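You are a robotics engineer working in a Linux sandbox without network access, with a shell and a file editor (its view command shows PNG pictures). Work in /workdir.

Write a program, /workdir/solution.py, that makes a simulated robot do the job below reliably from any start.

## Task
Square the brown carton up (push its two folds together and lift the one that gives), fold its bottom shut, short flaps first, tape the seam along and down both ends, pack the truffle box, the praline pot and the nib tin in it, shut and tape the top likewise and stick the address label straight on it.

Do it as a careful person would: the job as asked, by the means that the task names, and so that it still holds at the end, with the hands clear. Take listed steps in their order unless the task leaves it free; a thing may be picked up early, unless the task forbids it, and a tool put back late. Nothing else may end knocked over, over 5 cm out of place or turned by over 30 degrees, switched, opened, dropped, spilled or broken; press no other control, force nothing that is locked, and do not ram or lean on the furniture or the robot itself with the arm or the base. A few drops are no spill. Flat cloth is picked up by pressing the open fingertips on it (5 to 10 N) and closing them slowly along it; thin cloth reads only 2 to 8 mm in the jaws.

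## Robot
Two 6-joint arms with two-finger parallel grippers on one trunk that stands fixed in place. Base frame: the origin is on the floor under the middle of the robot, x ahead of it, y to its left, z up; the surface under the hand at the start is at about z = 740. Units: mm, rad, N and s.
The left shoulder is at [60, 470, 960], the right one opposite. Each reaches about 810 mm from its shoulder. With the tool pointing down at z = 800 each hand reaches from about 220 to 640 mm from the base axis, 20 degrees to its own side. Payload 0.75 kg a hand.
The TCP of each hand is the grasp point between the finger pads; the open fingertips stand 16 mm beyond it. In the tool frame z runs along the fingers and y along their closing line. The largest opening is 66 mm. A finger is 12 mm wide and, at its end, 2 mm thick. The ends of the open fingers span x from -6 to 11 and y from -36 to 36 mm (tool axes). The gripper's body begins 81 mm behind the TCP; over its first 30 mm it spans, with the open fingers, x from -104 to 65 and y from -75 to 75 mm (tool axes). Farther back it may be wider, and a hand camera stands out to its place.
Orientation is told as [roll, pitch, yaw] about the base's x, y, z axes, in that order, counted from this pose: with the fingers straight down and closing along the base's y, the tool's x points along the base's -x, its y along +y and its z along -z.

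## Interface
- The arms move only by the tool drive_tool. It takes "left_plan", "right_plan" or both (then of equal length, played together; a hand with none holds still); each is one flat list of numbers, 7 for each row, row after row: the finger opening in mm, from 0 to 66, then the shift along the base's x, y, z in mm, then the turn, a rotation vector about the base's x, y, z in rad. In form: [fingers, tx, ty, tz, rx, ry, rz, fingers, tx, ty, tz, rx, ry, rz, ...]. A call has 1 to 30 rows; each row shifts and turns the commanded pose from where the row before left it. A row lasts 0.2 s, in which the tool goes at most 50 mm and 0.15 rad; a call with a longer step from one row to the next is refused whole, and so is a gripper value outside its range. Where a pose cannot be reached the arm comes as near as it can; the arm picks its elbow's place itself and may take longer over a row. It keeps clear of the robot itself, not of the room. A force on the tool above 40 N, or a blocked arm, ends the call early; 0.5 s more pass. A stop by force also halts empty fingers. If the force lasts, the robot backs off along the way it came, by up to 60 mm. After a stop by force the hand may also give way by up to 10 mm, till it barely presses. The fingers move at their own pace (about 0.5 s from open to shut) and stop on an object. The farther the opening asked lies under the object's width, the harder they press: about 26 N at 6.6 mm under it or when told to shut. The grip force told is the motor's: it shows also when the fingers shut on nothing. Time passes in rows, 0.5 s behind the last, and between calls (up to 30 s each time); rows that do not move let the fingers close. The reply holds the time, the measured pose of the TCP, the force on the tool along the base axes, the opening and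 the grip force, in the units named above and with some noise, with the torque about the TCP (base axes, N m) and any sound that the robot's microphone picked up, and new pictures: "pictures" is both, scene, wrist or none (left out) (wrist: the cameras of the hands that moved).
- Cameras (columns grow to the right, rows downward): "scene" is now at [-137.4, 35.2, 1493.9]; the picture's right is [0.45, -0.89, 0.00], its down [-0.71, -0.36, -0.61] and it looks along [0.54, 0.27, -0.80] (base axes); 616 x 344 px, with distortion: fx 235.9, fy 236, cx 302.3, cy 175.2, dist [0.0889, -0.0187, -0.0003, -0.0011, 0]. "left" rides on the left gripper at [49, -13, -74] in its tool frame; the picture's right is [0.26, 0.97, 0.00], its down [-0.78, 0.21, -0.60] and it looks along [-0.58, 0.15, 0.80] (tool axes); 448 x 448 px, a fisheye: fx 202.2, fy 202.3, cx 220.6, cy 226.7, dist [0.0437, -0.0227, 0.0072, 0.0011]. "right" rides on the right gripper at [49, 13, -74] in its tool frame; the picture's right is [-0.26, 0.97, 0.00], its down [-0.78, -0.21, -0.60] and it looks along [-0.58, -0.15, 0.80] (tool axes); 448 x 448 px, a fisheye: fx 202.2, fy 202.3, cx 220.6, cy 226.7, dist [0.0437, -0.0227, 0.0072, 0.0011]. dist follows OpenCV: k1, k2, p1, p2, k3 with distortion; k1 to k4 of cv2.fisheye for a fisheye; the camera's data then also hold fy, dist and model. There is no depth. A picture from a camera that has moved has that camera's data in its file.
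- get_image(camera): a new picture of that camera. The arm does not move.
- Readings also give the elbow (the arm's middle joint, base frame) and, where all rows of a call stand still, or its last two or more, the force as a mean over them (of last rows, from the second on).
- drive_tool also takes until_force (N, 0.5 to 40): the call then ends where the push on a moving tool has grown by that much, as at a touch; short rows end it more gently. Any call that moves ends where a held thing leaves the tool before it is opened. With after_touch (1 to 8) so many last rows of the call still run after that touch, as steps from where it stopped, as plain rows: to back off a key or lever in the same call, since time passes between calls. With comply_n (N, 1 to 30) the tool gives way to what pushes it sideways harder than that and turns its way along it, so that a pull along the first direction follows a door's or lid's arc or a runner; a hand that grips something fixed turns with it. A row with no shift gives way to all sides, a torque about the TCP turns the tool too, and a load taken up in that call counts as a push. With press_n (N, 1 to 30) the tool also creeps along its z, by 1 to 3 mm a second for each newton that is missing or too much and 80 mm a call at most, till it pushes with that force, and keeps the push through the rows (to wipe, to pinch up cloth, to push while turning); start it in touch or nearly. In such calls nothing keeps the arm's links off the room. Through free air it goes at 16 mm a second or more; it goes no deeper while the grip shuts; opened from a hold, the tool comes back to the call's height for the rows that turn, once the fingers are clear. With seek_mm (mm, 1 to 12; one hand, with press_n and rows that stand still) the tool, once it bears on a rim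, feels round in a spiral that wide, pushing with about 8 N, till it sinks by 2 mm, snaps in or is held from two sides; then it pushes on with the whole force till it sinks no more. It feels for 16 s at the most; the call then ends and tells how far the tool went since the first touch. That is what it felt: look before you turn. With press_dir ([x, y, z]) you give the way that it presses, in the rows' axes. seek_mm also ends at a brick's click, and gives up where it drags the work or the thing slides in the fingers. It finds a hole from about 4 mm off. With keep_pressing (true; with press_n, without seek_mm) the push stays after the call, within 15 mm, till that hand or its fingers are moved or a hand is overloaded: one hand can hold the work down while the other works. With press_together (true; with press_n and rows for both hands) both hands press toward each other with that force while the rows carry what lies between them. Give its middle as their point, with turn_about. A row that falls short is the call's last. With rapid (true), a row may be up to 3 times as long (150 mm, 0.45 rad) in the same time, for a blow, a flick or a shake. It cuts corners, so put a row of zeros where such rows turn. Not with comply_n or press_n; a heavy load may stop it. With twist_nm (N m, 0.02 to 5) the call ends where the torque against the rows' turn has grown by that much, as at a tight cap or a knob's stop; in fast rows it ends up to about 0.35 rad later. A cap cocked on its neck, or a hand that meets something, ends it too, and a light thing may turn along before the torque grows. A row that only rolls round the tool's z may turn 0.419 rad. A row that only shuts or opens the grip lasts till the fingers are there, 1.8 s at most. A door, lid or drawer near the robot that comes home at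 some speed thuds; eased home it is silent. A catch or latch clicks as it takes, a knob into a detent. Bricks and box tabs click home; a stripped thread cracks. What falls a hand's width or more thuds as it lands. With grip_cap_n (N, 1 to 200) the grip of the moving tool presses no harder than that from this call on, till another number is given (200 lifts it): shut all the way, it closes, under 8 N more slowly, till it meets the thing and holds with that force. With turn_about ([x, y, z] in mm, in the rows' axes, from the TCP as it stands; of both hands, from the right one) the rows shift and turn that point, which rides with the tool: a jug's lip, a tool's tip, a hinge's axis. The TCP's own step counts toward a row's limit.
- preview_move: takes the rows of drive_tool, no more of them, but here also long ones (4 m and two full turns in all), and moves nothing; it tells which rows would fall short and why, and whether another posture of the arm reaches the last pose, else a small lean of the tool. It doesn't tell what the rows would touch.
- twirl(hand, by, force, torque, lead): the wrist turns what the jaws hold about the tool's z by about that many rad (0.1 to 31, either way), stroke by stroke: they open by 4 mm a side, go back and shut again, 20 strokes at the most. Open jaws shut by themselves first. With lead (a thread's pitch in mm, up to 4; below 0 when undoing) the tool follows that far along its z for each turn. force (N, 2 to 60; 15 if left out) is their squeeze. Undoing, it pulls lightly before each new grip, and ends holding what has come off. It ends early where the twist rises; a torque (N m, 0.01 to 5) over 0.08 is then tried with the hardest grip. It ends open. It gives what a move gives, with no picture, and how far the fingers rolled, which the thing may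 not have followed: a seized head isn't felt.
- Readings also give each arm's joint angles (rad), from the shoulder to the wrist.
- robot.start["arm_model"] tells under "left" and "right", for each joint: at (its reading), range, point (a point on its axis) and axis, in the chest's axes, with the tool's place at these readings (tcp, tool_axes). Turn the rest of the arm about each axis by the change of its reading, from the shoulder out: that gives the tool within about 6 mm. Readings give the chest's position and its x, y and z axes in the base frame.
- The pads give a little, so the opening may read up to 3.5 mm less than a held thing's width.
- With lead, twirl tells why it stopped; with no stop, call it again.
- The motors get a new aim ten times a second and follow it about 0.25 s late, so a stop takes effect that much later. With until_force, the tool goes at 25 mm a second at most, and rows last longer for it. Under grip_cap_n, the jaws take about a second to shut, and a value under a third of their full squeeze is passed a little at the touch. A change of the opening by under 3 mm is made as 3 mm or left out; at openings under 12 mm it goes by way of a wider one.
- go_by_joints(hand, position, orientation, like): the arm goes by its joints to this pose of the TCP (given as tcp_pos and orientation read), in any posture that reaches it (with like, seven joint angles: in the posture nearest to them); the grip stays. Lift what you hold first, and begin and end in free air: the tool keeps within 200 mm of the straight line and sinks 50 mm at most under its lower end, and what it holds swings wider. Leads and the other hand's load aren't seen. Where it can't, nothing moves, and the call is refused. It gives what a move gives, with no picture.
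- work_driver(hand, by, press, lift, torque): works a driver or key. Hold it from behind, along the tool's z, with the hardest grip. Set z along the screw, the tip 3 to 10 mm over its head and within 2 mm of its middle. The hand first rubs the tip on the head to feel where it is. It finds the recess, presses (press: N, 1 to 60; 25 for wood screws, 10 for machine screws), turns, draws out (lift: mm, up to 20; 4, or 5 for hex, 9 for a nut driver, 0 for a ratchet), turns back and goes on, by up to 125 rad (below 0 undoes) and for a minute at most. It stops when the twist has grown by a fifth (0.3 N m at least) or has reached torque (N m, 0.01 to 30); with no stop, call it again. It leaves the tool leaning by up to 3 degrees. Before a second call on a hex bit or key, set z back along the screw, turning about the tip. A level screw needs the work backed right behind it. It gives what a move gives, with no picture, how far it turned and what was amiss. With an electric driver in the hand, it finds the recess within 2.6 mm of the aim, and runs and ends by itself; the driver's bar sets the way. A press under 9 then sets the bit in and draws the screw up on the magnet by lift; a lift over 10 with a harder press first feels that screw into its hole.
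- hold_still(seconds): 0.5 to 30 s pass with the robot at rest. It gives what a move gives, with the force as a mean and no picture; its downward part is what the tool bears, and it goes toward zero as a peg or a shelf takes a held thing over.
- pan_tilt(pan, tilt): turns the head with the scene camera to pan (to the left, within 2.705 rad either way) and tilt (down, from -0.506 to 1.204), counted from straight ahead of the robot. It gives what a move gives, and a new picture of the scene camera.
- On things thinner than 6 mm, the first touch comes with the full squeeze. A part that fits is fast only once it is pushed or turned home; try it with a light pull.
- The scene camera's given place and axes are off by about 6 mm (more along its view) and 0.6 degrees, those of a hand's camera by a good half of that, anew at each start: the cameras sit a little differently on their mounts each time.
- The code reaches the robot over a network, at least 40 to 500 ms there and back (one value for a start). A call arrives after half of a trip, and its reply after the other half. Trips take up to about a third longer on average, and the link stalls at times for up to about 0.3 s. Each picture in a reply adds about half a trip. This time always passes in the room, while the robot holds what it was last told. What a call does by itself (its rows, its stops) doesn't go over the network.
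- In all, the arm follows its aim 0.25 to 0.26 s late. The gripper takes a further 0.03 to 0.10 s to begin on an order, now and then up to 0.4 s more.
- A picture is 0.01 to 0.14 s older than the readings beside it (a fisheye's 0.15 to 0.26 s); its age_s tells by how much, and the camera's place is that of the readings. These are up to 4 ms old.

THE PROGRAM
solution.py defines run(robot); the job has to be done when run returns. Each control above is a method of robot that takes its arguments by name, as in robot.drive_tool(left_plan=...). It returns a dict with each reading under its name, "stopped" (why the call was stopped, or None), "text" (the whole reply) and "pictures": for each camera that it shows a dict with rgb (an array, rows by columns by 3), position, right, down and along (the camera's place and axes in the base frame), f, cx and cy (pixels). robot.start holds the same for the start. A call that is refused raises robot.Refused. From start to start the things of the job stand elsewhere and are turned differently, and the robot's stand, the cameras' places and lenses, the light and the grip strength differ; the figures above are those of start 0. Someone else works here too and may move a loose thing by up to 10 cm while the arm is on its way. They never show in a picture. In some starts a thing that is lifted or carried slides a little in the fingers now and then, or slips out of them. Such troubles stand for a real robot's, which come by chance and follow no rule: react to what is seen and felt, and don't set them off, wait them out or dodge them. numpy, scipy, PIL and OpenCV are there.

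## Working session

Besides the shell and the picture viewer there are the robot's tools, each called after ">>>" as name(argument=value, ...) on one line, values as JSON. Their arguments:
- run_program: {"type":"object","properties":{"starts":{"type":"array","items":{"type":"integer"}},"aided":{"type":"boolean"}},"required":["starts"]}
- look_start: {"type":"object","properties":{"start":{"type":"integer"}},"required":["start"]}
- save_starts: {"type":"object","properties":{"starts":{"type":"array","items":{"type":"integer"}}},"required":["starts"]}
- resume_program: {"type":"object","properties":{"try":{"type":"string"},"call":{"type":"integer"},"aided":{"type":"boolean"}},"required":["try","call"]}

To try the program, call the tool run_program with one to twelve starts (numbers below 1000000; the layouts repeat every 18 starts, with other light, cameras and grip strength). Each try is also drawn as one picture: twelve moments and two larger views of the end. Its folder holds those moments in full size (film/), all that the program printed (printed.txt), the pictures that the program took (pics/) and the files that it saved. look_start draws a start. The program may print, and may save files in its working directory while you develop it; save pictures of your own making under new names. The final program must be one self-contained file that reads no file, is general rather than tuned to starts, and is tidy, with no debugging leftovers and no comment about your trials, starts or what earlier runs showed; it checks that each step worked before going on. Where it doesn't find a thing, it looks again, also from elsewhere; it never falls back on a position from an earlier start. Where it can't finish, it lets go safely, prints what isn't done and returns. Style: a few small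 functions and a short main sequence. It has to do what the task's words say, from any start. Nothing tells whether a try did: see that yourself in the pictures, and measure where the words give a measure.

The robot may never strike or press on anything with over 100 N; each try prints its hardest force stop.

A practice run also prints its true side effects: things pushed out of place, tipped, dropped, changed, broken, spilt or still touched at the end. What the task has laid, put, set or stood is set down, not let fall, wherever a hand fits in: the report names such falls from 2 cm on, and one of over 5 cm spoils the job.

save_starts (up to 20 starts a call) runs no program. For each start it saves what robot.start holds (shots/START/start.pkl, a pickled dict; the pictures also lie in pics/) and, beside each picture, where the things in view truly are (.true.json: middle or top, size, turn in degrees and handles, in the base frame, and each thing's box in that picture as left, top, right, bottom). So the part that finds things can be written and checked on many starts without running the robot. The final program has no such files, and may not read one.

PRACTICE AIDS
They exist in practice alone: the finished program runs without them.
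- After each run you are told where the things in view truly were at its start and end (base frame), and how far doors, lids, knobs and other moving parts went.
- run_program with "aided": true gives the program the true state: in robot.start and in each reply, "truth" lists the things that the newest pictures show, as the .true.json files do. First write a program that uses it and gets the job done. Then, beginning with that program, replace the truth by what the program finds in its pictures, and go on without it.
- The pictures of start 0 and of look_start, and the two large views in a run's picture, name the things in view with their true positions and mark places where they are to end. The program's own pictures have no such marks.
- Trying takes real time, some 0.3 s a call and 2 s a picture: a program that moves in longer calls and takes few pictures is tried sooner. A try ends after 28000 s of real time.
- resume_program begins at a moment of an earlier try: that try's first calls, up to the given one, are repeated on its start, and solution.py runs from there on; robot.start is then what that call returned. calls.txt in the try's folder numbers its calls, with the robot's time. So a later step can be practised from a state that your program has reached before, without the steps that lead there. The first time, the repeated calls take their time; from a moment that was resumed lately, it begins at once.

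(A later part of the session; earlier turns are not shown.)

>>> run_program(starts=[110,111,112,113,114,115,116,117,118,119], aided=false)

```text
start 110: the program ran to its end; ended at 1371 s after 661 calls; force stops 0; side effects: none; picture: runs/093_start110/film.png
truly, at the start (base frame, mm): truffle box middle [585.0, 83.0, 757.0], turned -62.0 degrees; brown carton inside top [469.0, -113.0, 818.0], turned -89.0 degrees; praline pot middle [472.0, 274.0, 773.0], turned 31.0 degrees; nib tin middle [414.0, 148.0, 776.0], turned 168.0 degrees; address label middle [616.0, 263.0, 815.0], turned -122.0 degrees; label feeder middle [638.0, 249.0, 777.0], turned -122.0 degrees; brown carton left bottom flap middle [429.0, -79.0, 748.0], turned to 0.0 degrees (shut 90.0, open 0.0); brown carton front bottom flap middle [425.0, -114.0, 742.0], turned to 0.0 degrees (shut 90.0, open 0.0); brown carton left wall middle [511.0, -78.0, 748.0], turned to 2.0 degrees (shut 90.0, open 0.0); brown carton back bottom flap middle [427.0, -264.0, 751.0], turned to 0.0 degrees (shut 90.0, open 0.0); brown carton left top flap middle [594.0, -77.0, 748.0], turned to 0.0 degrees (shut 90.0, open 0.0); brown carton back wall middle [514.0, -263.0, 751.0], turned to 178.0 degrees (shut 90.0, open 0.0)
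truly, at the end (base frame, mm): brown carton middle [457.0, -120.0, 790.0], turned -55.0 degrees; address label middle [419.0, -144.0, 840.0], turned -145.0 degrees; brown carton right top flap middle [436.0, -227.0, 834.0], turned to 89.9 degrees (shut 90.0, open 0.0); brown carton back top flap middle [364.0, -190.0, 838.0], turned to 90.1 degrees (shut 90.0, open 0.0); brown carton back wall middle [333.0, -212.0, 790.0], turned to 91.7 degrees (shut 90.0, open 0.0); brown carton right wall middle [459.0, -258.0, 790.0], turned to 88.3 degrees (shut 90.0, open 0.0); brown carton front top flap middle [425.0, -142.0, 838.0], turned to 90.2 degrees (shut 90.0, open 0.0); red tape gun middle [559.0, -442.0, 769.0], turned 17.0 degrees; brown carton left top flap middle [354.0, -105.0, 834.0], turned to 89.9 degrees (shut 90.0, open 0.0)
truly, parts that move: brown carton left bottom flap turns from 90 (shut) to 0 (open) degrees: 0 at the start, 0 to 145.5 on the way, 89.7 at the end; brown carton front bottom flap turns from 90 (shut) to 0 (open) degrees: 0 at the start, 0 to 90.3 on the way, 90 at the end; brown carton left wall turns from 90 (shut) to 0 (open) degrees: 2 at the start, 2 to 135 on the way, 88.3 at the end; brown carton back bottom flap turns from 90 (shut) to 0 (open) degrees: 0 at the start, 0 to 90.3 on the way, 90 at the end; brown carton left top flap turns from 90 (shut) to 0 (open) degrees: 0 at the start, 0 to 99.9 on the way, 89.9 at the end; brown carton back wall turns from 90 (shut) to 0 (open) degrees: 178 at the start, 45 to 178 on the way, 91.7 at the end; brown carton front top flap turns from 90 (shut) to 0 (open) degrees: 0 at the start, -0.4 to 90.3 on the way, 90.2 at the end; brown carton back top flap turns from 90 (shut) to 0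 (open) degrees: 0 at the start, -0.7 to 90.5 on the way, 90.1 at the end
Trouble with packing the nib tin: a pose is out of reach.

start 111: the program ran to its end; ended at 1349 s after 651 calls; force stops 0; side effects: none; picture: runs/093_start111/film.png
truly, at the start (base frame, mm): brown carton middle [437.0, -92.0, 742.0], turned -69.0 degrees; truffle box middle [463.0, 281.0, 757.0], turned 29.0 degrees; brown carton inside top [398.0, -107.0, 818.0], turned -69.0 degrees; praline pot middle [399.0, 171.0, 773.0], turned 175.0 degrees; nib tin middle [342.0, 308.0, 776.0], turned 168.0 degrees; address label middle [641.0, 170.0, 815.0], turned -60.0 degrees; brown carton left bottom flap middle [348.0, -89.0, 748.0], turned to 0.0 degrees (shut 90.0, open 0.0); brown carton front bottom flap middle [357.0, -123.0, 742.0], turned to 0.0 degrees (shut 90.0, open 0.0); brown carton left wall middle [425.0, -59.0, 748.0], turned to 2.0 degrees (shut 90.0, open 0.0); brown carton back bottom flap middle [411.0, -263.0, 751.0], turned to 0.0 degrees (shut 90.0, open 0.0); brown carton back wall middle [491.0, -232.0, 751.0], turned to 178.0 degrees (shut 90.0, open 0.0); brown carton left top flap middle [501.0, -30.0, 748.0], turned to 0.0 degrees (shut 90.0, open 0.0); brown carton front top flap middle [518.0, -61.0, 742.0], turned to 0.0 degrees (shut 90.0, open 0.0); brown carton back top flap middle [572.0, -201.0, 751.0], turned to 0.0 degrees (shut 90.0, open 0.0); label feeder middle [664.0, 182.0, 777.0], turned -60.0 degrees
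truly, at the end (base frame, mm): brown carton middle [462.0, -123.0, 790.0], turned -57.0 degrees; address label middle [427.0, -153.0, 840.0], turned -146.0 degrees; brown carton right top flap middle [439.0, -230.0, 834.0], turned to 89.9 degrees (shut 90.0, open 0.0); brown carton back top flap middle [369.0, -192.0, 838.0], turned to 90.2 degrees (shut 90.0, open 0.0); brown carton back wall middle [338.0, -213.0, 790.0], turned to 92.4 degrees (shut 90.0, open 0.0); brown carton right wall middle [462.0, -261.0, 790.0], turned to 87.6 degrees (shut 90.0, open 0.0); brown carton front top flap middle [430.0, -144.0, 838.0], turned to 90.2 degrees (shut 90.0, open 0.0); brown carton left top flap middle [361.0, -106.0, 834.0], turned to 89.9 degrees (shut 90.0, open 0.0); red tape gun middle [619.0, -479.0, 769.0], turned 15.0 degrees
truly, parts that move: brown carton left bottom flap turns from 90 (shut) to 0 (open) degrees: 0 at the start, 0 to 146.9 on the way, 89.7 at the end; brown carton front bottom flap turns from 90 (shut) to 0 (open) degrees: 0 at the start, 0 to 90.3 on the way, 90 at the end; brown carton left wall turns from 90 (shut) to 0 (open) degrees: 2 at the start, 2 to 135 on the way, 87.6 at the end; brown carton back bottom flap turns from 90 (shut) to 0 (open) degrees: 0 at the start, 0 to 90.3 on the way, 90 at the end; brown carton back wall turns from 90 (shut) to 0 (open) degrees: 178 at the start, 45 to 178 on the way, 92.4 at the end; brown carton left top flap turns from 90 (shut) to 0 (open) degrees: 0 at the start, 0 to 99.9 on the way, 89.9 at the end; brown carton front top flap turns from 90 (shut) to 0 (open) degrees: 0 at the start, -0.1 to 90.3 on the way, 90.2 at the end; brown carton back top flap turns from 90 (shut) to 0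 (open) degrees: 0 at the start, -1.4 to 90.4 on the way, 90.2 at the end

start 112: the program ran to its end; ended at 1310 s after 646 calls; force stops 0; side effects: none; picture: runs/093_start112/film.png
truly, at the start (base frame, mm): brown carton middle [368.0, -149.0, 742.0], turned -78.0 degrees; truffle box middle [472.0, 243.0, 757.0], turned -52.0 degrees; brown carton inside top [327.0, -158.0, 818.0], turned -78.0 degrees; praline pot middle [446.0, 106.0, 773.0], turned 103.0 degrees; nib tin middle [310.0, 284.0, 776.0], turned -172.0 degrees; address label middle [591.0, 36.0, 815.0], turned -64.0 degrees; brown carton left bottom flap middle [280.0, -132.0, 748.0], turned to 0.0 degrees (shut 90.0, open 0.0); brown carton left wall middle [361.0, -115.0, 748.0], turned to 2.0 degrees (shut 90.0, open 0.0); brown carton front bottom flap middle [284.0, -167.0, 742.0], turned to 0.0 degrees (shut 90.0, open 0.0); brown carton left top flap middle [441.0, -97.0, 748.0], turned to 0.0 degrees (shut 90.0, open 0.0); brown carton back bottom flap middle [316.0, -314.0, 751.0], turned to 0.0 degrees (shut 90.0, open 0.0); brown carton front top flap middle [453.0, -131.0, 742.0], turned to 0.0 degrees (shut 90.0, open 0.0); brown carton back wall middle [400.0, -295.0, 751.0], turned to 178.0 degrees (shut 90.0, open 0.0); brown carton back top flap middle [484.0, -277.0, 751.0], turned to 0.0 degrees (shut 90.0, open 0.0); red tape gun middle [495.0, -453.0, 769.0], turned 16.0 degrees
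truly, at the end (base frame, mm): brown carton middle [449.0, -106.0, 790.0], turned -48.0 degrees; address label middle [420.0, -136.0, 840.0], turned -135.0 degrees; brown carton back top flap middle [363.0, -183.0, 838.0], turned to 90.2 degrees (shut 90.0, open 0.0); brown carton right top flap middle [441.0, -213.0, 834.0], turned to 89.9 degrees (shut 90.0, open 0.0); brown carton back wall middle [335.0, -209.0, 790.0], turned to 90.3 degrees (shut 90.0, open 0.0); red tape gun middle [495.0, -451.0, 769.0], turned 17.0 degrees; brown carton right wall middle [466.0, -241.0, 790.0], turned to 89.7 degrees (shut 90.0, open 0.0); brown carton front top flap middle [421.0, -131.0, 838.0], turned to 90.2 degrees (shut 90.0, open 0.0); brown carton left top flap middle [343.0, -102.0, 834.0], turned to 89.9 degrees (shut 90.0, open 0.0)
truly, parts that move: brown carton left bottom flap turns from 90 (shut) to 0 (open) degrees: 0 at the start, 0 to 146 on the way, 89.7 at the end; brown carton left wall turns from 90 (shut) to 0 (open) degrees: 2 at the start, 2 to 135 on the way, 89.7 at the end; brown carton front bottom flap turns from 90 (shut) to 0 (open) degrees: 0 at the start, 0 to 90.3 on the way, 90 at the end; brown carton left top flap turns from 90 (shut) to 0 (open) degrees: 0 at the start, 0 to 99.9 on the way, 89.9 at the end; brown carton back bottom flap turns from 90 (shut) to 0 (open) degrees: 0 at the start, -0.4 to 90.3 on the way, 90 at the end; brown carton front top flap turns from 90 (shut) to 0 (open) degrees: 0 at the start, -0.9 to 90.3 on the way, 90.2 at the end; brown carton back wall turns from 90 (shut) to 0 (open) degrees: 178 at the start, 45 to 178 on the way, 90.3 at the end; brown carton back top flap turns from 90 (shut) to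 0 (open) degrees: 0 at the start, -1.6 to 91 on the way, 90.2 at the end

start 113: the program ran to its end; ended at 1796 s after 843 calls; force stops 0; side effects: none; picture: runs/093_start113/film.png
truly, at the start (base frame, mm): truffle box middle [505.0, 219.0, 757.0], turned 112.0 degrees; brown carton inside top [465.0, -53.0, 818.0], turned -90.0 degrees; praline pot middle [396.0, 134.0, 773.0], turned 70.0 degrees; nib tin middle [405.0, 275.0, 776.0], turned -57.0 degrees; address label middle [680.0, 174.0, 815.0], turned -54.0 degrees; brown carton front bottom flap middle [421.0, -53.0, 742.0], turned to 0.0 degrees (shut 90.0, open 0.0); brown carton left bottom flap middle [425.0, -18.0, 748.0], turned to 0.0 degrees (shut 90.0, open 0.0); brown carton back bottom flap middle [422.0, -203.0, 751.0], turned to 0.0 degrees (shut 90.0, open 0.0); brown carton left wall middle [507.0, -18.0, 748.0], turned to 2.0 degrees (shut 90.0, open 0.0); brown carton back wall middle [508.0, -203.0, 751.0], turned to 178.0 degrees (shut 90.0, open 0.0); brown carton left top flap middle [589.0, -17.0, 748.0], turned to 0.0 degrees (shut 90.0, open 0.0); brown carton front top flap middle [594.0, -52.0, 742.0], turned to 0.0 degrees (shut 90.0, open 0.0); brown carton back top flap middle [594.0, -202.0, 751.0], turned to 0.0 degrees (shut 90.0, open 0.0)
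truly, at the end (base frame, mm): brown carton middle [460.0, -116.0, 790.0], turned -57.0 degrees; address label middle [423.0, -139.0, 840.0], turned -147.0 degrees; brown carton right top flap middle [437.0, -223.0, 834.0], turned to 89.8 degrees (shut 90.0, open 0.0); brown carton back top flap middle [367.0, -184.0, 838.0], turned to 90.1 degrees (shut 90.0, open 0.0); brown carton back wall middle [335.0, -205.0, 790.0], turned to 92.3 degrees (shut 90.0, open 0.0); brown carton right wall middle [459.0, -254.0, 790.0], turned to 87.7 degrees (shut 90.0, open 0.0); brown carton front top flap middle [428.0, -137.0, 838.0], turned to 90.2 degrees (shut 90.0, open 0.0); brown carton left top flap middle [358.0, -98.0, 834.0], turned to 89.8 degrees (shut 90.0, open 0.0); red tape gun middle [622.0, -461.0, 769.0], turned -22.0 degrees
truly, parts that move: brown carton front bottom flap turns from 90 (shut) to 0 (open) degrees: 0 at the start, 0 to 90.3 on the way, 90 at the end; brown carton left bottom flap turns from 90 (shut) to 0 (open) degrees: 0 at the start, 0 to 147.7 on the way, 89.7 at the end; brown carton back bottom flap turns from 90 (shut) to 0 (open) degrees: 0 at the start, -0.1 to 90.3 on the way, 90 at the end; brown carton left wall turns from 90 (shut) to 0 (open) degrees: 2 at the start, 2 to 135 on the way, 87.7 at the end; brown carton back wall turns from 90 (shut) to 0 (open) degrees: 178 at the start, 45 to 178 on the way, 92.3 at the end; brown carton left top flap turns from 90 (shut) to 0 (open) degrees: 0 at the start, 0 to 99.9 on the way, 89.8 at the end; brown carton front top flap turns from 90 (shut) to 0 (open) degrees: 0 at the start, 0 to 90.3 on the way, 90.2 at the end; brown carton back top flap turns from 90 (shut) to 0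 (open) degrees: 0 at the start, -0.8 to 90.4 on the way, 90.1 at the end
Trouble with taping the bottom: a pose is out of reach.
Trouble with taping the top: the right arm cannot reach its aim.

start 114: the program ran to its end; ended at 1425 s after 677 calls; force stops 0; side effects: none; picture: runs/093_start114/film.png
truly, at the start (base frame, mm): brown carton middle [395.0, -111.0, 742.0], turned -66.0 degrees; truffle box middle [475.0, 250.0, 757.0], turned 8.0 degrees; brown carton inside top [356.0, -128.0, 818.0], turned -66.0 degrees; praline pot middle [395.0, 113.0, 773.0], turned 51.0 degrees; nib tin middle [266.0, 304.0, 776.0], turned -92.0 degrees; address label middle [569.0, 57.0, 815.0], turned -67.0 degrees; brown carton left bottom flap middle [305.0, -112.0, 748.0], turned to 0.0 degrees (shut 90.0, open 0.0); brown carton front bottom flap middle [316.0, -146.0, 742.0], turned to 0.0 degrees (shut 90.0, open 0.0); brown carton left wall middle [380.0, -79.0, 748.0], turned to 2.0 degrees (shut 90.0, open 0.0); label feeder middle [593.0, 67.0, 777.0], turned -67.0 degrees; brown carton left top flap middle [456.0, -45.0, 748.0], turned to 0.0 degrees (shut 90.0, open 0.0); brown carton front top flap middle [474.0, -76.0, 742.0], turned to 0.0 degrees (shut 90.0, open 0.0); brown carton back bottom flap middle [377.0, -283.0, 751.0], turned to 0.0 degrees (shut 90.0, open 0.0); brown carton back wall middle [455.0, -248.0, 751.0], turned to 178.0 degrees (shut 90.0, open 0.0); brown carton back top flap middle [534.0, -213.0, 751.0], turned to 0.0 degrees (shut 90.0, open 0.0)
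truly, at the end (base frame, mm): brown carton middle [462.0, -121.0, 790.0], turned -57.0 degrees; address label middle [426.0, -150.0, 840.0], turned -147.0 degrees; brown carton right top flap middle [438.0, -228.0, 834.0], turned to 89.9 degrees (shut 90.0, open 0.0); brown carton back top flap middle [368.0, -189.0, 838.0], turned to 90.2 degrees (shut 90.0, open 0.0); brown carton right wall middle [459.0, -259.0, 790.0], turned to 87.5 degrees (shut 90.0, open 0.0); brown carton back wall middle [336.0, -209.0, 790.0], turned to 92.5 degrees (shut 90.0, open 0.0); brown carton front top flap middle [430.0, -141.0, 838.0], turned to 90.2 degrees (shut 90.0, open 0.0); red tape gun middle [556.0, -441.0, 769.0], turned 8.0 degrees; brown carton left top flap middle [360.0, -102.0, 834.0], turned to 89.9 degrees (shut 90.0, open 0.0)
truly, parts that move: brown carton left bottom flap turns from 90 (shut) to 0 (open) degrees: 0 at the start, 0 to 149 on the way, 89.7 at the end; brown carton front bottom flap turns from 90 (shut) to 0 (open) degrees: 0 at the start, 0 to 90.3 on the way, 90 at the end; brown carton left wall turns from 90 (shut) to 0 (open) degrees: 2 at the start, 2 to 135 on the way, 87.5 at the end; brown carton left top flap turns from 90 (shut) to 0 (open) degrees: 0 at the start, -1.8 to 99.9 on the way, 89.9 at the end; brown carton front top flap turns from 90 (shut) to 0 (open) degrees: 0 at the start, 0 to 90.3 on the way, 90.2 at the end; brown carton back bottom flap turns from 90 (shut) to 0 (open) degrees: 0 at the start, 0 to 90.3 on the way, 90 at the end; brown carton back wall turns from 90 (shut) to 0 (open) degrees: 178 at the start, 45 to 178 on the way, 92.5 at the end; brown carton back top flap turns from 90 (shut) to 0 (open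) degrees: 0 at the start, 0 to 90.4 on the way, 90.2 at the end
Trouble with packing the praline pot: stopped in row 9 (left hand): the held thing left the tool; the commanded pose is now the measured one.

start 115: the program ran to its end; ended at 671 s after 294 calls; force stops 0; side effects: none; picture: runs/093_start115/film.png
truly, at the start (base frame, mm): brown carton middle [462.0, -105.0, 742.0], turned -96.0 degrees; truffle box middle [474.0, 111.0, 757.0], turned -94.0 degrees; brown carton inside top [421.0, -101.0, 818.0], turned -96.0 degrees; praline pot middle [470.0, 268.0, 773.0], turned -172.0 degrees; nib tin middle [387.0, 317.0, 776.0], turned 5.0 degrees; address label middle [638.0, 195.0, 815.0], turned -106.0 degrees; brown carton left bottom flap middle [384.0, -61.0, 748.0], turned to 0.0 degrees (shut 90.0, open 0.0); brown carton front bottom flap middle [377.0, -96.0, 742.0], turned to 0.0 degrees (shut 90.0, open 0.0); brown carton back bottom flap middle [360.0, -245.0, 751.0], turned to 0.0 degrees (shut 90.0, open 0.0); brown carton left wall middle [466.0, -70.0, 748.0], turned to 2.0 degrees (shut 90.0, open 0.0); label feeder middle [663.0, 188.0, 777.0], turned -106.0 degrees; brown carton back wall middle [446.0, -254.0, 751.0], turned to 178.0 degrees (shut 90.0, open 0.0); brown carton left top flap middle [548.0, -80.0, 748.0], turned to 0.0 degrees (shut 90.0, open 0.0); brown carton front top flap middle [548.0, -115.0, 742.0], turned to 0.0 degrees (shut 90.0, open 0.0)
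truly, at the end (base frame, mm): brown carton middle [332.0, -203.0, 864.0], turned -52.0 degrees; truffle box middle [474.0, 111.0, 757.0], turned -94.0 degrees; brown carton inside top [392.0, -155.0, 906.0], turned -52.0 degrees; praline pot middle [470.0, 268.0, 773.0], turned -172.0 degrees; nib tin middle [387.0, 317.0, 776.0], turned 5.0 degrees; address label middle [638.0, 195.0, 815.0], turned -106.0 degrees; brown carton right bottom flap middle [441.0, -214.0, 908.0], turned to 89.9 degrees (shut 90.0, open 0.0); brown carton front bottom flap middle [362.0, -179.0, 912.0], turned to 90.2 degrees (shut 90.0, open 0.0); brown carton right wall middle [463.0, -245.0, 864.0], turned to 87.5 degrees (shut 90.0, open 0.0); brown carton back bottom flap middle [426.0, -136.0, 912.0], turned to 90.2 degrees (shut 90.0, open 0.0); brown carton left bottom flap middle [347.0, -101.0, 908.0], turned to 89.9 degrees (shut 90.0, open 0.0); brown carton front top flap middle [332.0, -203.0, 778.0], turned to 0.7 degrees (shut 90.0, open 0.0); brown carton right top flap middle [463.0, -245.0, 782.0], turned to -0.0 degrees (shut 90.0, open 0.0); brown carton back wall middle [456.0, -112.0, 864.0], turned to 92.5 degrees (shut 90.0, open 0.0); brown carton left wall middle [324.0, -70.0, 864.0], turned to 87.5 degrees (shut 90.0, open 0.0); brown carton back top flap middle [456.0, -112.0, 778.0], turned to -0.1 degrees (shut 90.0, open 0.0)
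truly, parts that move: brown carton left bottom flap turns from 90 (shut) to 0 (open) degrees: 0 at the start, 0 to 148.7 on the way, 89.9 at the end; brown carton front bottom flap turns from 90 (shut) to 0 (open) degrees: 0 at the start, 0 to 90.3 on the way, 90.2 at the end; brown carton back bottom flap turns from 90 (shut) to 0 (open) degrees: 0 at the start, 0 to 90.3 on the way, 90.2 at the end; brown carton left wall turns from 90 (shut) to 0 (open) degrees: 2 at the start, 2 to 135 on the way, 87.5 at the end; brown carton back wall turns from 90 (shut) to 0 (open) degrees: 178 at the start, 45 to 178 on the way, 92.5 at the end; brown carton left top flap turns from 90 (shut) to 0 (open) degrees: 0 at the start, 0 to 0 on the way, 0 at the end; brown carton front top flap turns from 90 (shut) to 0 (open) degrees: 0 at the start, -0.3 to 2.1 on the way, 0.7 at the end; brown carton back top flap turns from 90 (shut) to 0 (open) degrees: 0 at the start, -1.3 to 1.3 on the way, -0.1 at the end
Trouble with taping the bottom: stopped in row 1 (right hand): the held thing left the tool; the commanded pose is now the measured one.
Trouble with taping the bottom: the tape gun is not to be seen as it should be.
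Trouble with taping the bottom: the tape gun is not to be seen as it should be.
Trouble with taping the bottom: the tape gun is not to be seen as it should be.
Not done: taping the bottom, turning it over, packing the truffle box, packing the praline pot, packing the nib tin, folding the top, taping the top, sticking the label on.

start 116: the program ran to its end; ended at 1344 s after 642 calls; force stops 0; side effects: none; picture: runs/093_start116/film.png
truly, at the start (base frame, mm): truffle box middle [490.0, 204.0, 757.0], turned -55.0 degrees; brown carton inside top [463.0, -99.0, 818.0], turned -101.0 degrees; praline pot middle [381.0, 294.0, 773.0], turned -32.0 degrees; nib tin middle [379.0, 129.0, 776.0], turned 10.0 degrees; address label middle [634.0, 168.0, 815.0], turned -81.0 degrees; brown carton front bottom flap middle [420.0, -91.0, 742.0], turned to 0.0 degrees (shut 90.0, open 0.0); brown carton left bottom flap middle [430.0, -57.0, 748.0], turned to 0.0 degrees (shut 90.0, open 0.0); brown carton back bottom flap middle [392.0, -238.0, 751.0], turned to 0.0 degrees (shut 90.0, open 0.0); brown carton left wall middle [511.0, -73.0, 748.0], turned to 2.0 degrees (shut 90.0, open 0.0); brown carton back wall middle [476.0, -254.0, 751.0], turned to 178.0 degrees (shut 90.0, open 0.0); brown carton left top flap middle [592.0, -88.0, 748.0], turned to 0.0 degrees (shut 90.0, open 0.0); brown carton front top flap middle [589.0, -123.0, 742.0], turned to 0.0 degrees (shut 90.0, open 0.0); brown carton back top flap middle [561.0, -271.0, 751.0], turned to 0.0 degrees (shut 90.0, open 0.0)
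truly, at the end (base frame, mm): brown carton middle [449.0, -116.0, 790.0], turned -56.0 degrees; address label middle [411.0, -137.0, 840.0], turned -146.0 degrees; brown carton right top flap middle [427.0, -223.0, 834.0], turned to 89.9 degrees (shut 90.0, open 0.0); brown carton back top flap middle [357.0, -185.0, 838.0], turned to 90.1 degrees (shut 90.0, open 0.0); brown carton right wall middle [449.0, -254.0, 790.0], turned to 87.5 degrees (shut 90.0, open 0.0); brown carton back wall middle [325.0, -206.0, 790.0], turned to 92.5 degrees (shut 90.0, open 0.0); red tape gun middle [482.0, -482.0, 769.0], turned 1.0 degrees; brown carton front top flap middle [417.0, -137.0, 838.0], turned to 90.2 degrees (shut 90.0, open 0.0); brown carton left top flap middle [347.0, -99.0, 834.0], turned to 89.8 degrees (shut 90.0, open 0.0)
truly, parts that move: brown carton front bottom flap turns from 90 (shut) to 0 (open) degrees: 0 at the start, 0 to 90.4 on the way, 90 at the end; brown carton left bottom flap turns from 90 (shut) to 0 (open) degrees: 0 at the start, 0 to 151.2 on the way, 89.7 at the end; brown carton back bottom flap turns from 90 (shut) to 0 (open) degrees: 0 at the start, 0 to 90.3 on the way, 90 at the end; brown carton left wall turns from 90 (shut) to 0 (open) degrees: 2 at the start, 2 to 135 on the way, 87.5 at the end; brown carton back wall turns from 90 (shut) to 0 (open) degrees: 178 at the start, 45 to 178 on the way, 92.5 at the end; brown carton left top flap turns from 90 (shut) to 0 (open) degrees: 0 at the start, -0.9 to 100 on the way, 89.8 at the end; brown carton front top flap turns from 90 (shut) to 0 (open) degrees: 0 at the start, -0.3 to 90.3 on the way, 90.2 at the end; brown carton back top flap turns from 90 (shut) to 0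 (open) degrees: 0 at the start, -2 to 90.4 on the way, 90.1 at the end

start 117: the program ran to its end; ended at 1304 s after 646 calls; force stops 0; side effects: none; picture: runs/093_start117/film.png
truly, at the start (base frame, mm): brown carton middle [480.0, -68.0, 742.0], turned -82.0 degrees; truffle box middle [342.0, 144.0, 757.0], turned -13.0 degrees; brown carton inside top [438.0, -73.0, 818.0], turned -82.0 degrees; praline pot middle [603.0, 88.0, 773.0], turned 32.0 degrees; nib tin middle [338.0, 292.0, 776.0], turned 52.0 degrees; address label middle [477.0, 260.0, 815.0], turned -86.0 degrees; label feeder middle [503.0, 262.0, 777.0], turned -86.0 degrees; brown carton left bottom flap middle [393.0, -44.0, 748.0], turned to 0.0 degrees (shut 90.0, open 0.0); brown carton front bottom flap middle [394.0, -79.0, 742.0], turned to 0.0 degrees (shut 90.0, open 0.0); brown carton left wall middle [475.0, -33.0, 748.0], turned to 2.0 degrees (shut 90.0, open 0.0); brown carton back bottom flap middle [414.0, -228.0, 751.0], turned to 0.0 degrees (shut 90.0, open 0.0); brown carton back wall middle [500.0, -216.0, 751.0], turned to 178.0 degrees (shut 90.0, open 0.0); brown carton left top flap middle [557.0, -22.0, 748.0], turned to 0.0 degrees (shut 90.0, open 0.0); brown carton front top flap middle [565.0, -56.0, 742.0], turned to 0.0 degrees (shut 90.0, open 0.0)
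truly, at the end (base frame, mm): brown carton middle [456.0, -119.0, 790.0], turned -56.0 degrees; address label middle [419.0, -144.0, 840.0], turned -146.0 degrees; brown carton right top flap middle [433.0, -225.0, 834.0], turned to 89.9 degrees (shut 90.0, open 0.0); brown carton back top flap middle [362.0, -187.0, 838.0], turned to 90.2 degrees (shut 90.0, open 0.0); red tape gun middle [445.0, -518.0, 769.0], turned -5.0 degrees; brown carton right wall middle [455.0, -257.0, 790.0], turned to 88.4 degrees (shut 90.0, open 0.0); brown carton back wall middle [330.0, -208.0, 790.0], turned to 91.6 degrees (shut 90.0, open 0.0); label feeder middle [503.0, 262.0, 777.0], turned -86.0 degrees; brown carton front top flap middle [424.0, -140.0, 838.0], turned to 90.2 degrees (shut 90.0, open 0.0); brown carton left top flap middle [353.0, -102.0, 834.0], turned to 89.9 degrees (shut 90.0, open 0.0)
truly, parts that move: brown carton left bottom flap turns from 90 (shut) to 0 (open) degrees: 0 at the start, 0 to 145.1 on the way, 89.7 at the end; brown carton front bottom flap turns from 90 (shut) to 0 (open) degrees: 0 at the start, 0 to 90.3 on the way, 90 at the end; brown carton left wall turns from 90 (shut) to 0 (open) degrees: 2 at the start, 2 to 135 on the way, 88.4 at the end; brown carton back bottom flap turns from 90 (shut) to 0 (open) degrees: 0 at the start, 0 to 90.3 on the way, 90 at the end; brown carton back wall turns from 90 (shut) to 0 (open) degrees: 178 at the start, 45 to 178 on the way, 91.6 at the end; brown carton left top flap turns from 90 (shut) to 0 (open) degrees: 0 at the start, 0 to 99.8 on the way, 89.9 at the end; brown carton front top flap turns from 90 (shut) to 0 (open) degrees: 0 at the start, -0.6 to 90.3 on the way, 90.2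 at the end; brown carton back top flap turns from 90 (shut) to 0 (open) degrees: 0 at the start, -0.1 to 90.5 on the way, 90.2 at the end

start 118: the program ran to its end; ended at 1298 s after 640 calls; force stops 0; side effects: none; picture: runs/093_start118/film.png
truly, at the start (base frame, mm): brown carton middle [430.0, -105.0, 742.0], turned -90.0 degrees; truffle box middle [444.0, 230.0, 757.0], turned 160.0 degrees; brown carton inside top [388.0, -105.0, 818.0], turned -90.0 degrees; praline pot middle [481.0, 63.0, 773.0], turned 4.0 degrees; nib tin middle [381.0, 107.0, 776.0], turned -17.0 degrees; address label middle [565.0, 150.0, 815.0], turned -90.0 degrees; brown carton left bottom flap middle [348.0, -70.0, 748.0], turned to 0.0 degrees (shut 90.0, open 0.0); brown carton front bottom flap middle [344.0, -105.0, 742.0], turned to 0.0 degrees (shut 90.0, open 0.0); brown carton left wall middle [430.0, -70.0, 748.0], turned to 2.0 degrees (shut 90.0, open 0.0); brown carton back bottom flap middle [344.0, -255.0, 751.0], turned to 0.0 degrees (shut 90.0, open 0.0); brown carton back wall middle [430.0, -255.0, 751.0], turned to 178.0 degrees (shut 90.0, open 0.0); brown carton left top flap middle [512.0, -70.0, 748.0], turned to 0.0 degrees (shut 90.0, open 0.0); brown carton front top flap middle [516.0, -105.0, 742.0], turned to 0.0 degrees (shut 90.0, open 0.0); label feeder middle [591.0, 150.0, 777.0], turned -90.0 degrees; brown carton back top flap middle [516.0, -255.0, 751.0], turned to 0.0 degrees (shut 90.0, open 0.0)
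truly, at the end (base frame, mm): brown carton middle [453.0, -115.0, 790.0], turned -55.0 degrees; address label middle [418.0, -146.0, 840.0], turned -145.0 degrees; brown carton right top flap middle [433.0, -222.0, 834.0], turned to 89.9 degrees (shut 90.0, open 0.0); brown carton back top flap middle [361.0, -185.0, 838.0], turned to 90.2 degrees (shut 90.0, open 0.0); red tape gun middle [456.0, -513.0, 769.0], turned 10.0 degrees; brown carton back wall middle [330.0, -207.0, 790.0], turned to 91.8 degrees (shut 90.0, open 0.0); brown carton right wall middle [456.0, -252.0, 790.0], turned to 88.2 degrees (shut 90.0, open 0.0); brown carton front top flap middle [422.0, -137.0, 838.0], turned to 90.2 degrees (shut 90.0, open 0.0); brown carton left top flap middle [350.0, -100.0, 834.0], turned to 89.9 degrees (shut 90.0, open 0.0)
truly, parts that move: brown carton left bottom flap turns from 90 (shut) to 0 (open) degrees: 0 at the start, 0 to 146.1 on the way, 89.7 at the end; brown carton front bottom flap turns from 90 (shut) to 0 (open) degrees: 0 at the start, 0 to 90.3 on the way, 90 at the end; brown carton left wall turns from 90 (shut) to 0 (open) degrees: 2 at the start, 2 to 135 on the way, 88.2 at the end; brown carton back bottom flap turns from 90 (shut) to 0 (open) degrees: 0 at the start, -0.2 to 90.3 on the way, 90 at the end; brown carton back wall turns from 90 (shut) to 0 (open) degrees: 178 at the start, 45 to 178 on the way, 91.8 at the end; brown carton left top flap turns from 90 (shut) to 0 (open) degrees: 0 at the start, 0 to 103.7 on the way, 89.9 at the end; brown carton front top flap turns from 90 (shut) to 0 (open) degrees: 0 at the start, 0 to 90.3 on the way, 90.2 at the end; brown carton back top flap turns from 90 (shut) to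 0 (open) degrees: 0 at the start, -1.9 to 90.4 on the way, 90.2 at the end

start 119: the program ran to its end; ended at 1455 s after 689 calls; force stops 0; side effects: none; picture: runs/093_start119/film.png
truly, at the start (base frame, mm): truffle box middle [507.0, 217.0, 757.0], turned -117.0 degrees; brown carton inside top [422.0, -63.0, 818.0], turned -100.0 degrees; praline pot middle [444.0, 95.0, 773.0], turned 75.0 degrees; nib tin middle [348.0, 224.0, 776.0], turned -139.0 degrees; address label middle [615.0, 150.0, 815.0], turned -90.0 degrees; brown carton back bottom flap middle [351.0, -203.0, 751.0], turned to 0.0 degrees (shut 90.0, open 0.0); brown carton back wall middle [436.0, -218.0, 751.0], turned to 178.0 degrees (shut 90.0, open 0.0); brown carton front bottom flap middle [378.0, -56.0, 742.0], turned to 0.0 degrees (shut 90.0, open 0.0); brown carton left bottom flap middle [388.0, -22.0, 748.0], turned to 0.0 degrees (shut 90.0, open 0.0); brown carton back top flap middle [521.0, -234.0, 751.0], turned to 0.0 degrees (shut 90.0, open 0.0); brown carton left wall middle [469.0, -36.0, 748.0], turned to 2.0 degrees (shut 90.0, open 0.0); brown carton front top flap middle [548.0, -86.0, 742.0], turned to 0.0 degrees (shut 90.0, open 0.0); brown carton left top flap middle [551.0, -51.0, 748.0], turned to 0.0 degrees (shut 90.0, open 0.0); red tape gun middle [504.0, -516.0, 769.0], turned 10.0 degrees
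truly, at the end (base frame, mm): brown carton middle [453.0, -119.0, 790.0], turned -57.0 degrees; address label middle [413.0, -145.0, 840.0], turned -147.0 degrees; brown carton right top flap middle [429.0, -226.0, 834.0], turned to 89.9 degrees (shut 90.0, open 0.0); brown carton back top flap middle [359.0, -187.0, 838.0], turned to 90.1 degrees (shut 90.0, open 0.0); brown carton right wall middle [451.0, -257.0, 790.0], turned to 88.1 degrees (shut 90.0, open 0.0); brown carton back wall middle [327.0, -208.0, 790.0], turned to 91.9 degrees (shut 90.0, open 0.0); red tape gun middle [507.0, -515.0, 769.0], turned 11.0 degrees; brown carton front top flap middle [421.0, -140.0, 838.0], turned to 90.2 degrees (shut 90.0, open 0.0); brown carton left top flap middle [350.0, -101.0, 834.0], turned to 89.9 degrees (shut 90.0, open 0.0)
truly, parts that move: brown carton back bottom flap turns from 90 (shut) to 0 (open) degrees: 0 at the start, -0.9 to 90.3 on the way, 90 at the end; brown carton back wall turns from 90 (shut) to 0 (open) degrees: 178 at the start, 45 to 178 on the way, 91.9 at the end; brown carton front bottom flap turns from 90 (shut) to 0 (open) degrees: 0 at the start, -0.1 to 90.3 on the way, 90 at the end; brown carton left bottom flap turns from 90 (shut) to 0 (open) degrees: 0 at the start, 0 to 145.2 on the way, 89.7 at the end; brown carton back top flap turns from 90 (shut) to 0 (open) degrees: 0 at the start, -1.1 to 90.4 on the way, 90.1 at the end; brown carton left wall turns from 90 (shut) to 0 (open) degrees: 2 at the start, 2 to 135 on the way, 88.1 at the end; brown carton front top flap turns from 90 (shut) to 0 (open) degrees: 0 at the start, 0 to 90.3 on the way, 90.2 at the end; brown carton left top flap turns from 90 (shut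) to 0 (open) degrees: 0 at the start, -0.3 to 99.9 on the way, 89.9 at the end
Trouble with packing the truffle box: the truffle box is out of the right hand's reach.
```

```bash
cd /workdir; cp solution.py dev/solution_093.py; for s in 115 113 110; do echo "== $s"; ls runs/093_start$s | tr '\n' ' '; grep -v "drive_tool$\|get_image$\|hold_still$" runs/093_start$s/calls.txt | head -5; done; tail -32 runs/093_start115/calls.txt | awk '{printf "%s:%s:%s ", $1,$2,substr($4,1,1)}'
```

```text
== 115
calls.txt film film.png pics printed.txt solution.py 1 1.3 s pan_tilt
== 113
calls.txt film film.png pics printed.txt solution.py 1 1.4 s pan_tilt
== 110
calls.txt film film.png pics printed.txt solution.py 1 1.2 s pan_tilt
263:581.4:d 264:586.3:d 265:586.5:g 266:600.4:d 267:600.6:g 268:601.3:g 269:602.8:g 270:604.0:g 271:606.8:d 272:612.7:d 273:614.0:d 274:615.1:d 275:615.4:g 276:629.2:d 277:629.4:g 278:630.2:g 279:631.5:g 280:632.7:g 281:635.2:d 282:641.0:d 283:642.2:d 284:643.3:d 285:643.5:g 286:657.2:d 287:657.4:g 288:658.1:g 289:659.4:g 290:660.6:g 291:663.1:d 292:668.8:d 293:670.1:d 294:671.2:d 
```

View /workdir/runs/093_start115/film.png

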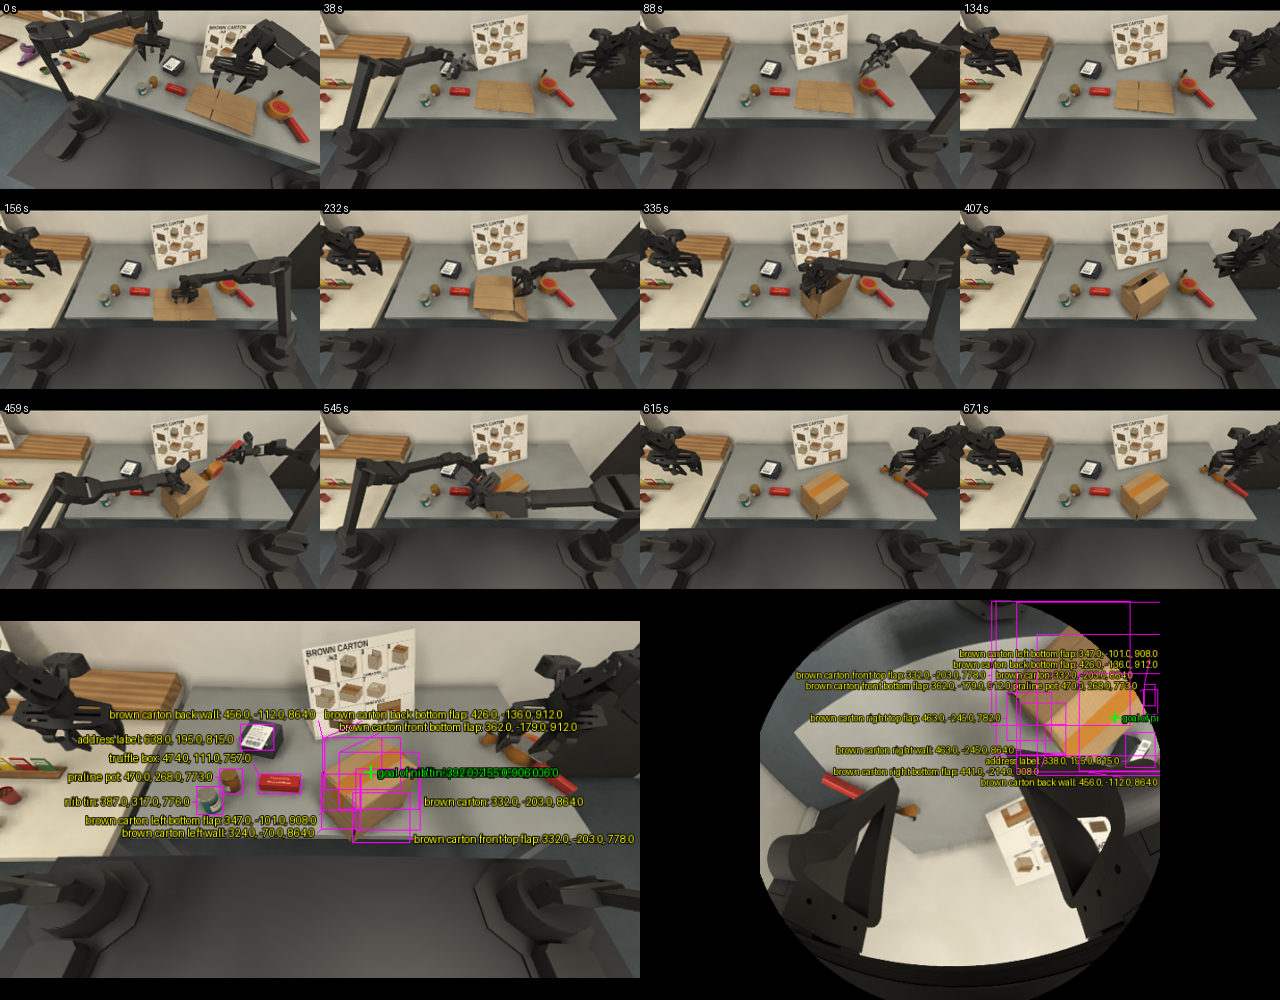

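```bash
cd /workdir; ls runs | tail -15; wc -l fin/*.py solution.py; cmp solution.py dev/solution_093.py && echo same
```

```text
091_start56
091_start59
091_start63
091_start69
092_start59
093_start110
093_start111
093_start112
093_start113
093_start114
093_start115
093_start116
093_start117
093_start118
093_start119
   163 fin/1_kin.py
   195 fin/2_shapes.py
   205 fin/3_vision.py
   267 fin/4_motion.py
   191 fin/5_setup.py
   297 fin/6_close.py
   152 fin/7_pack.py
    77 fin/8_label.py
    67 fin/9_main.py
  1618 solution.py
  3232 total
same
```

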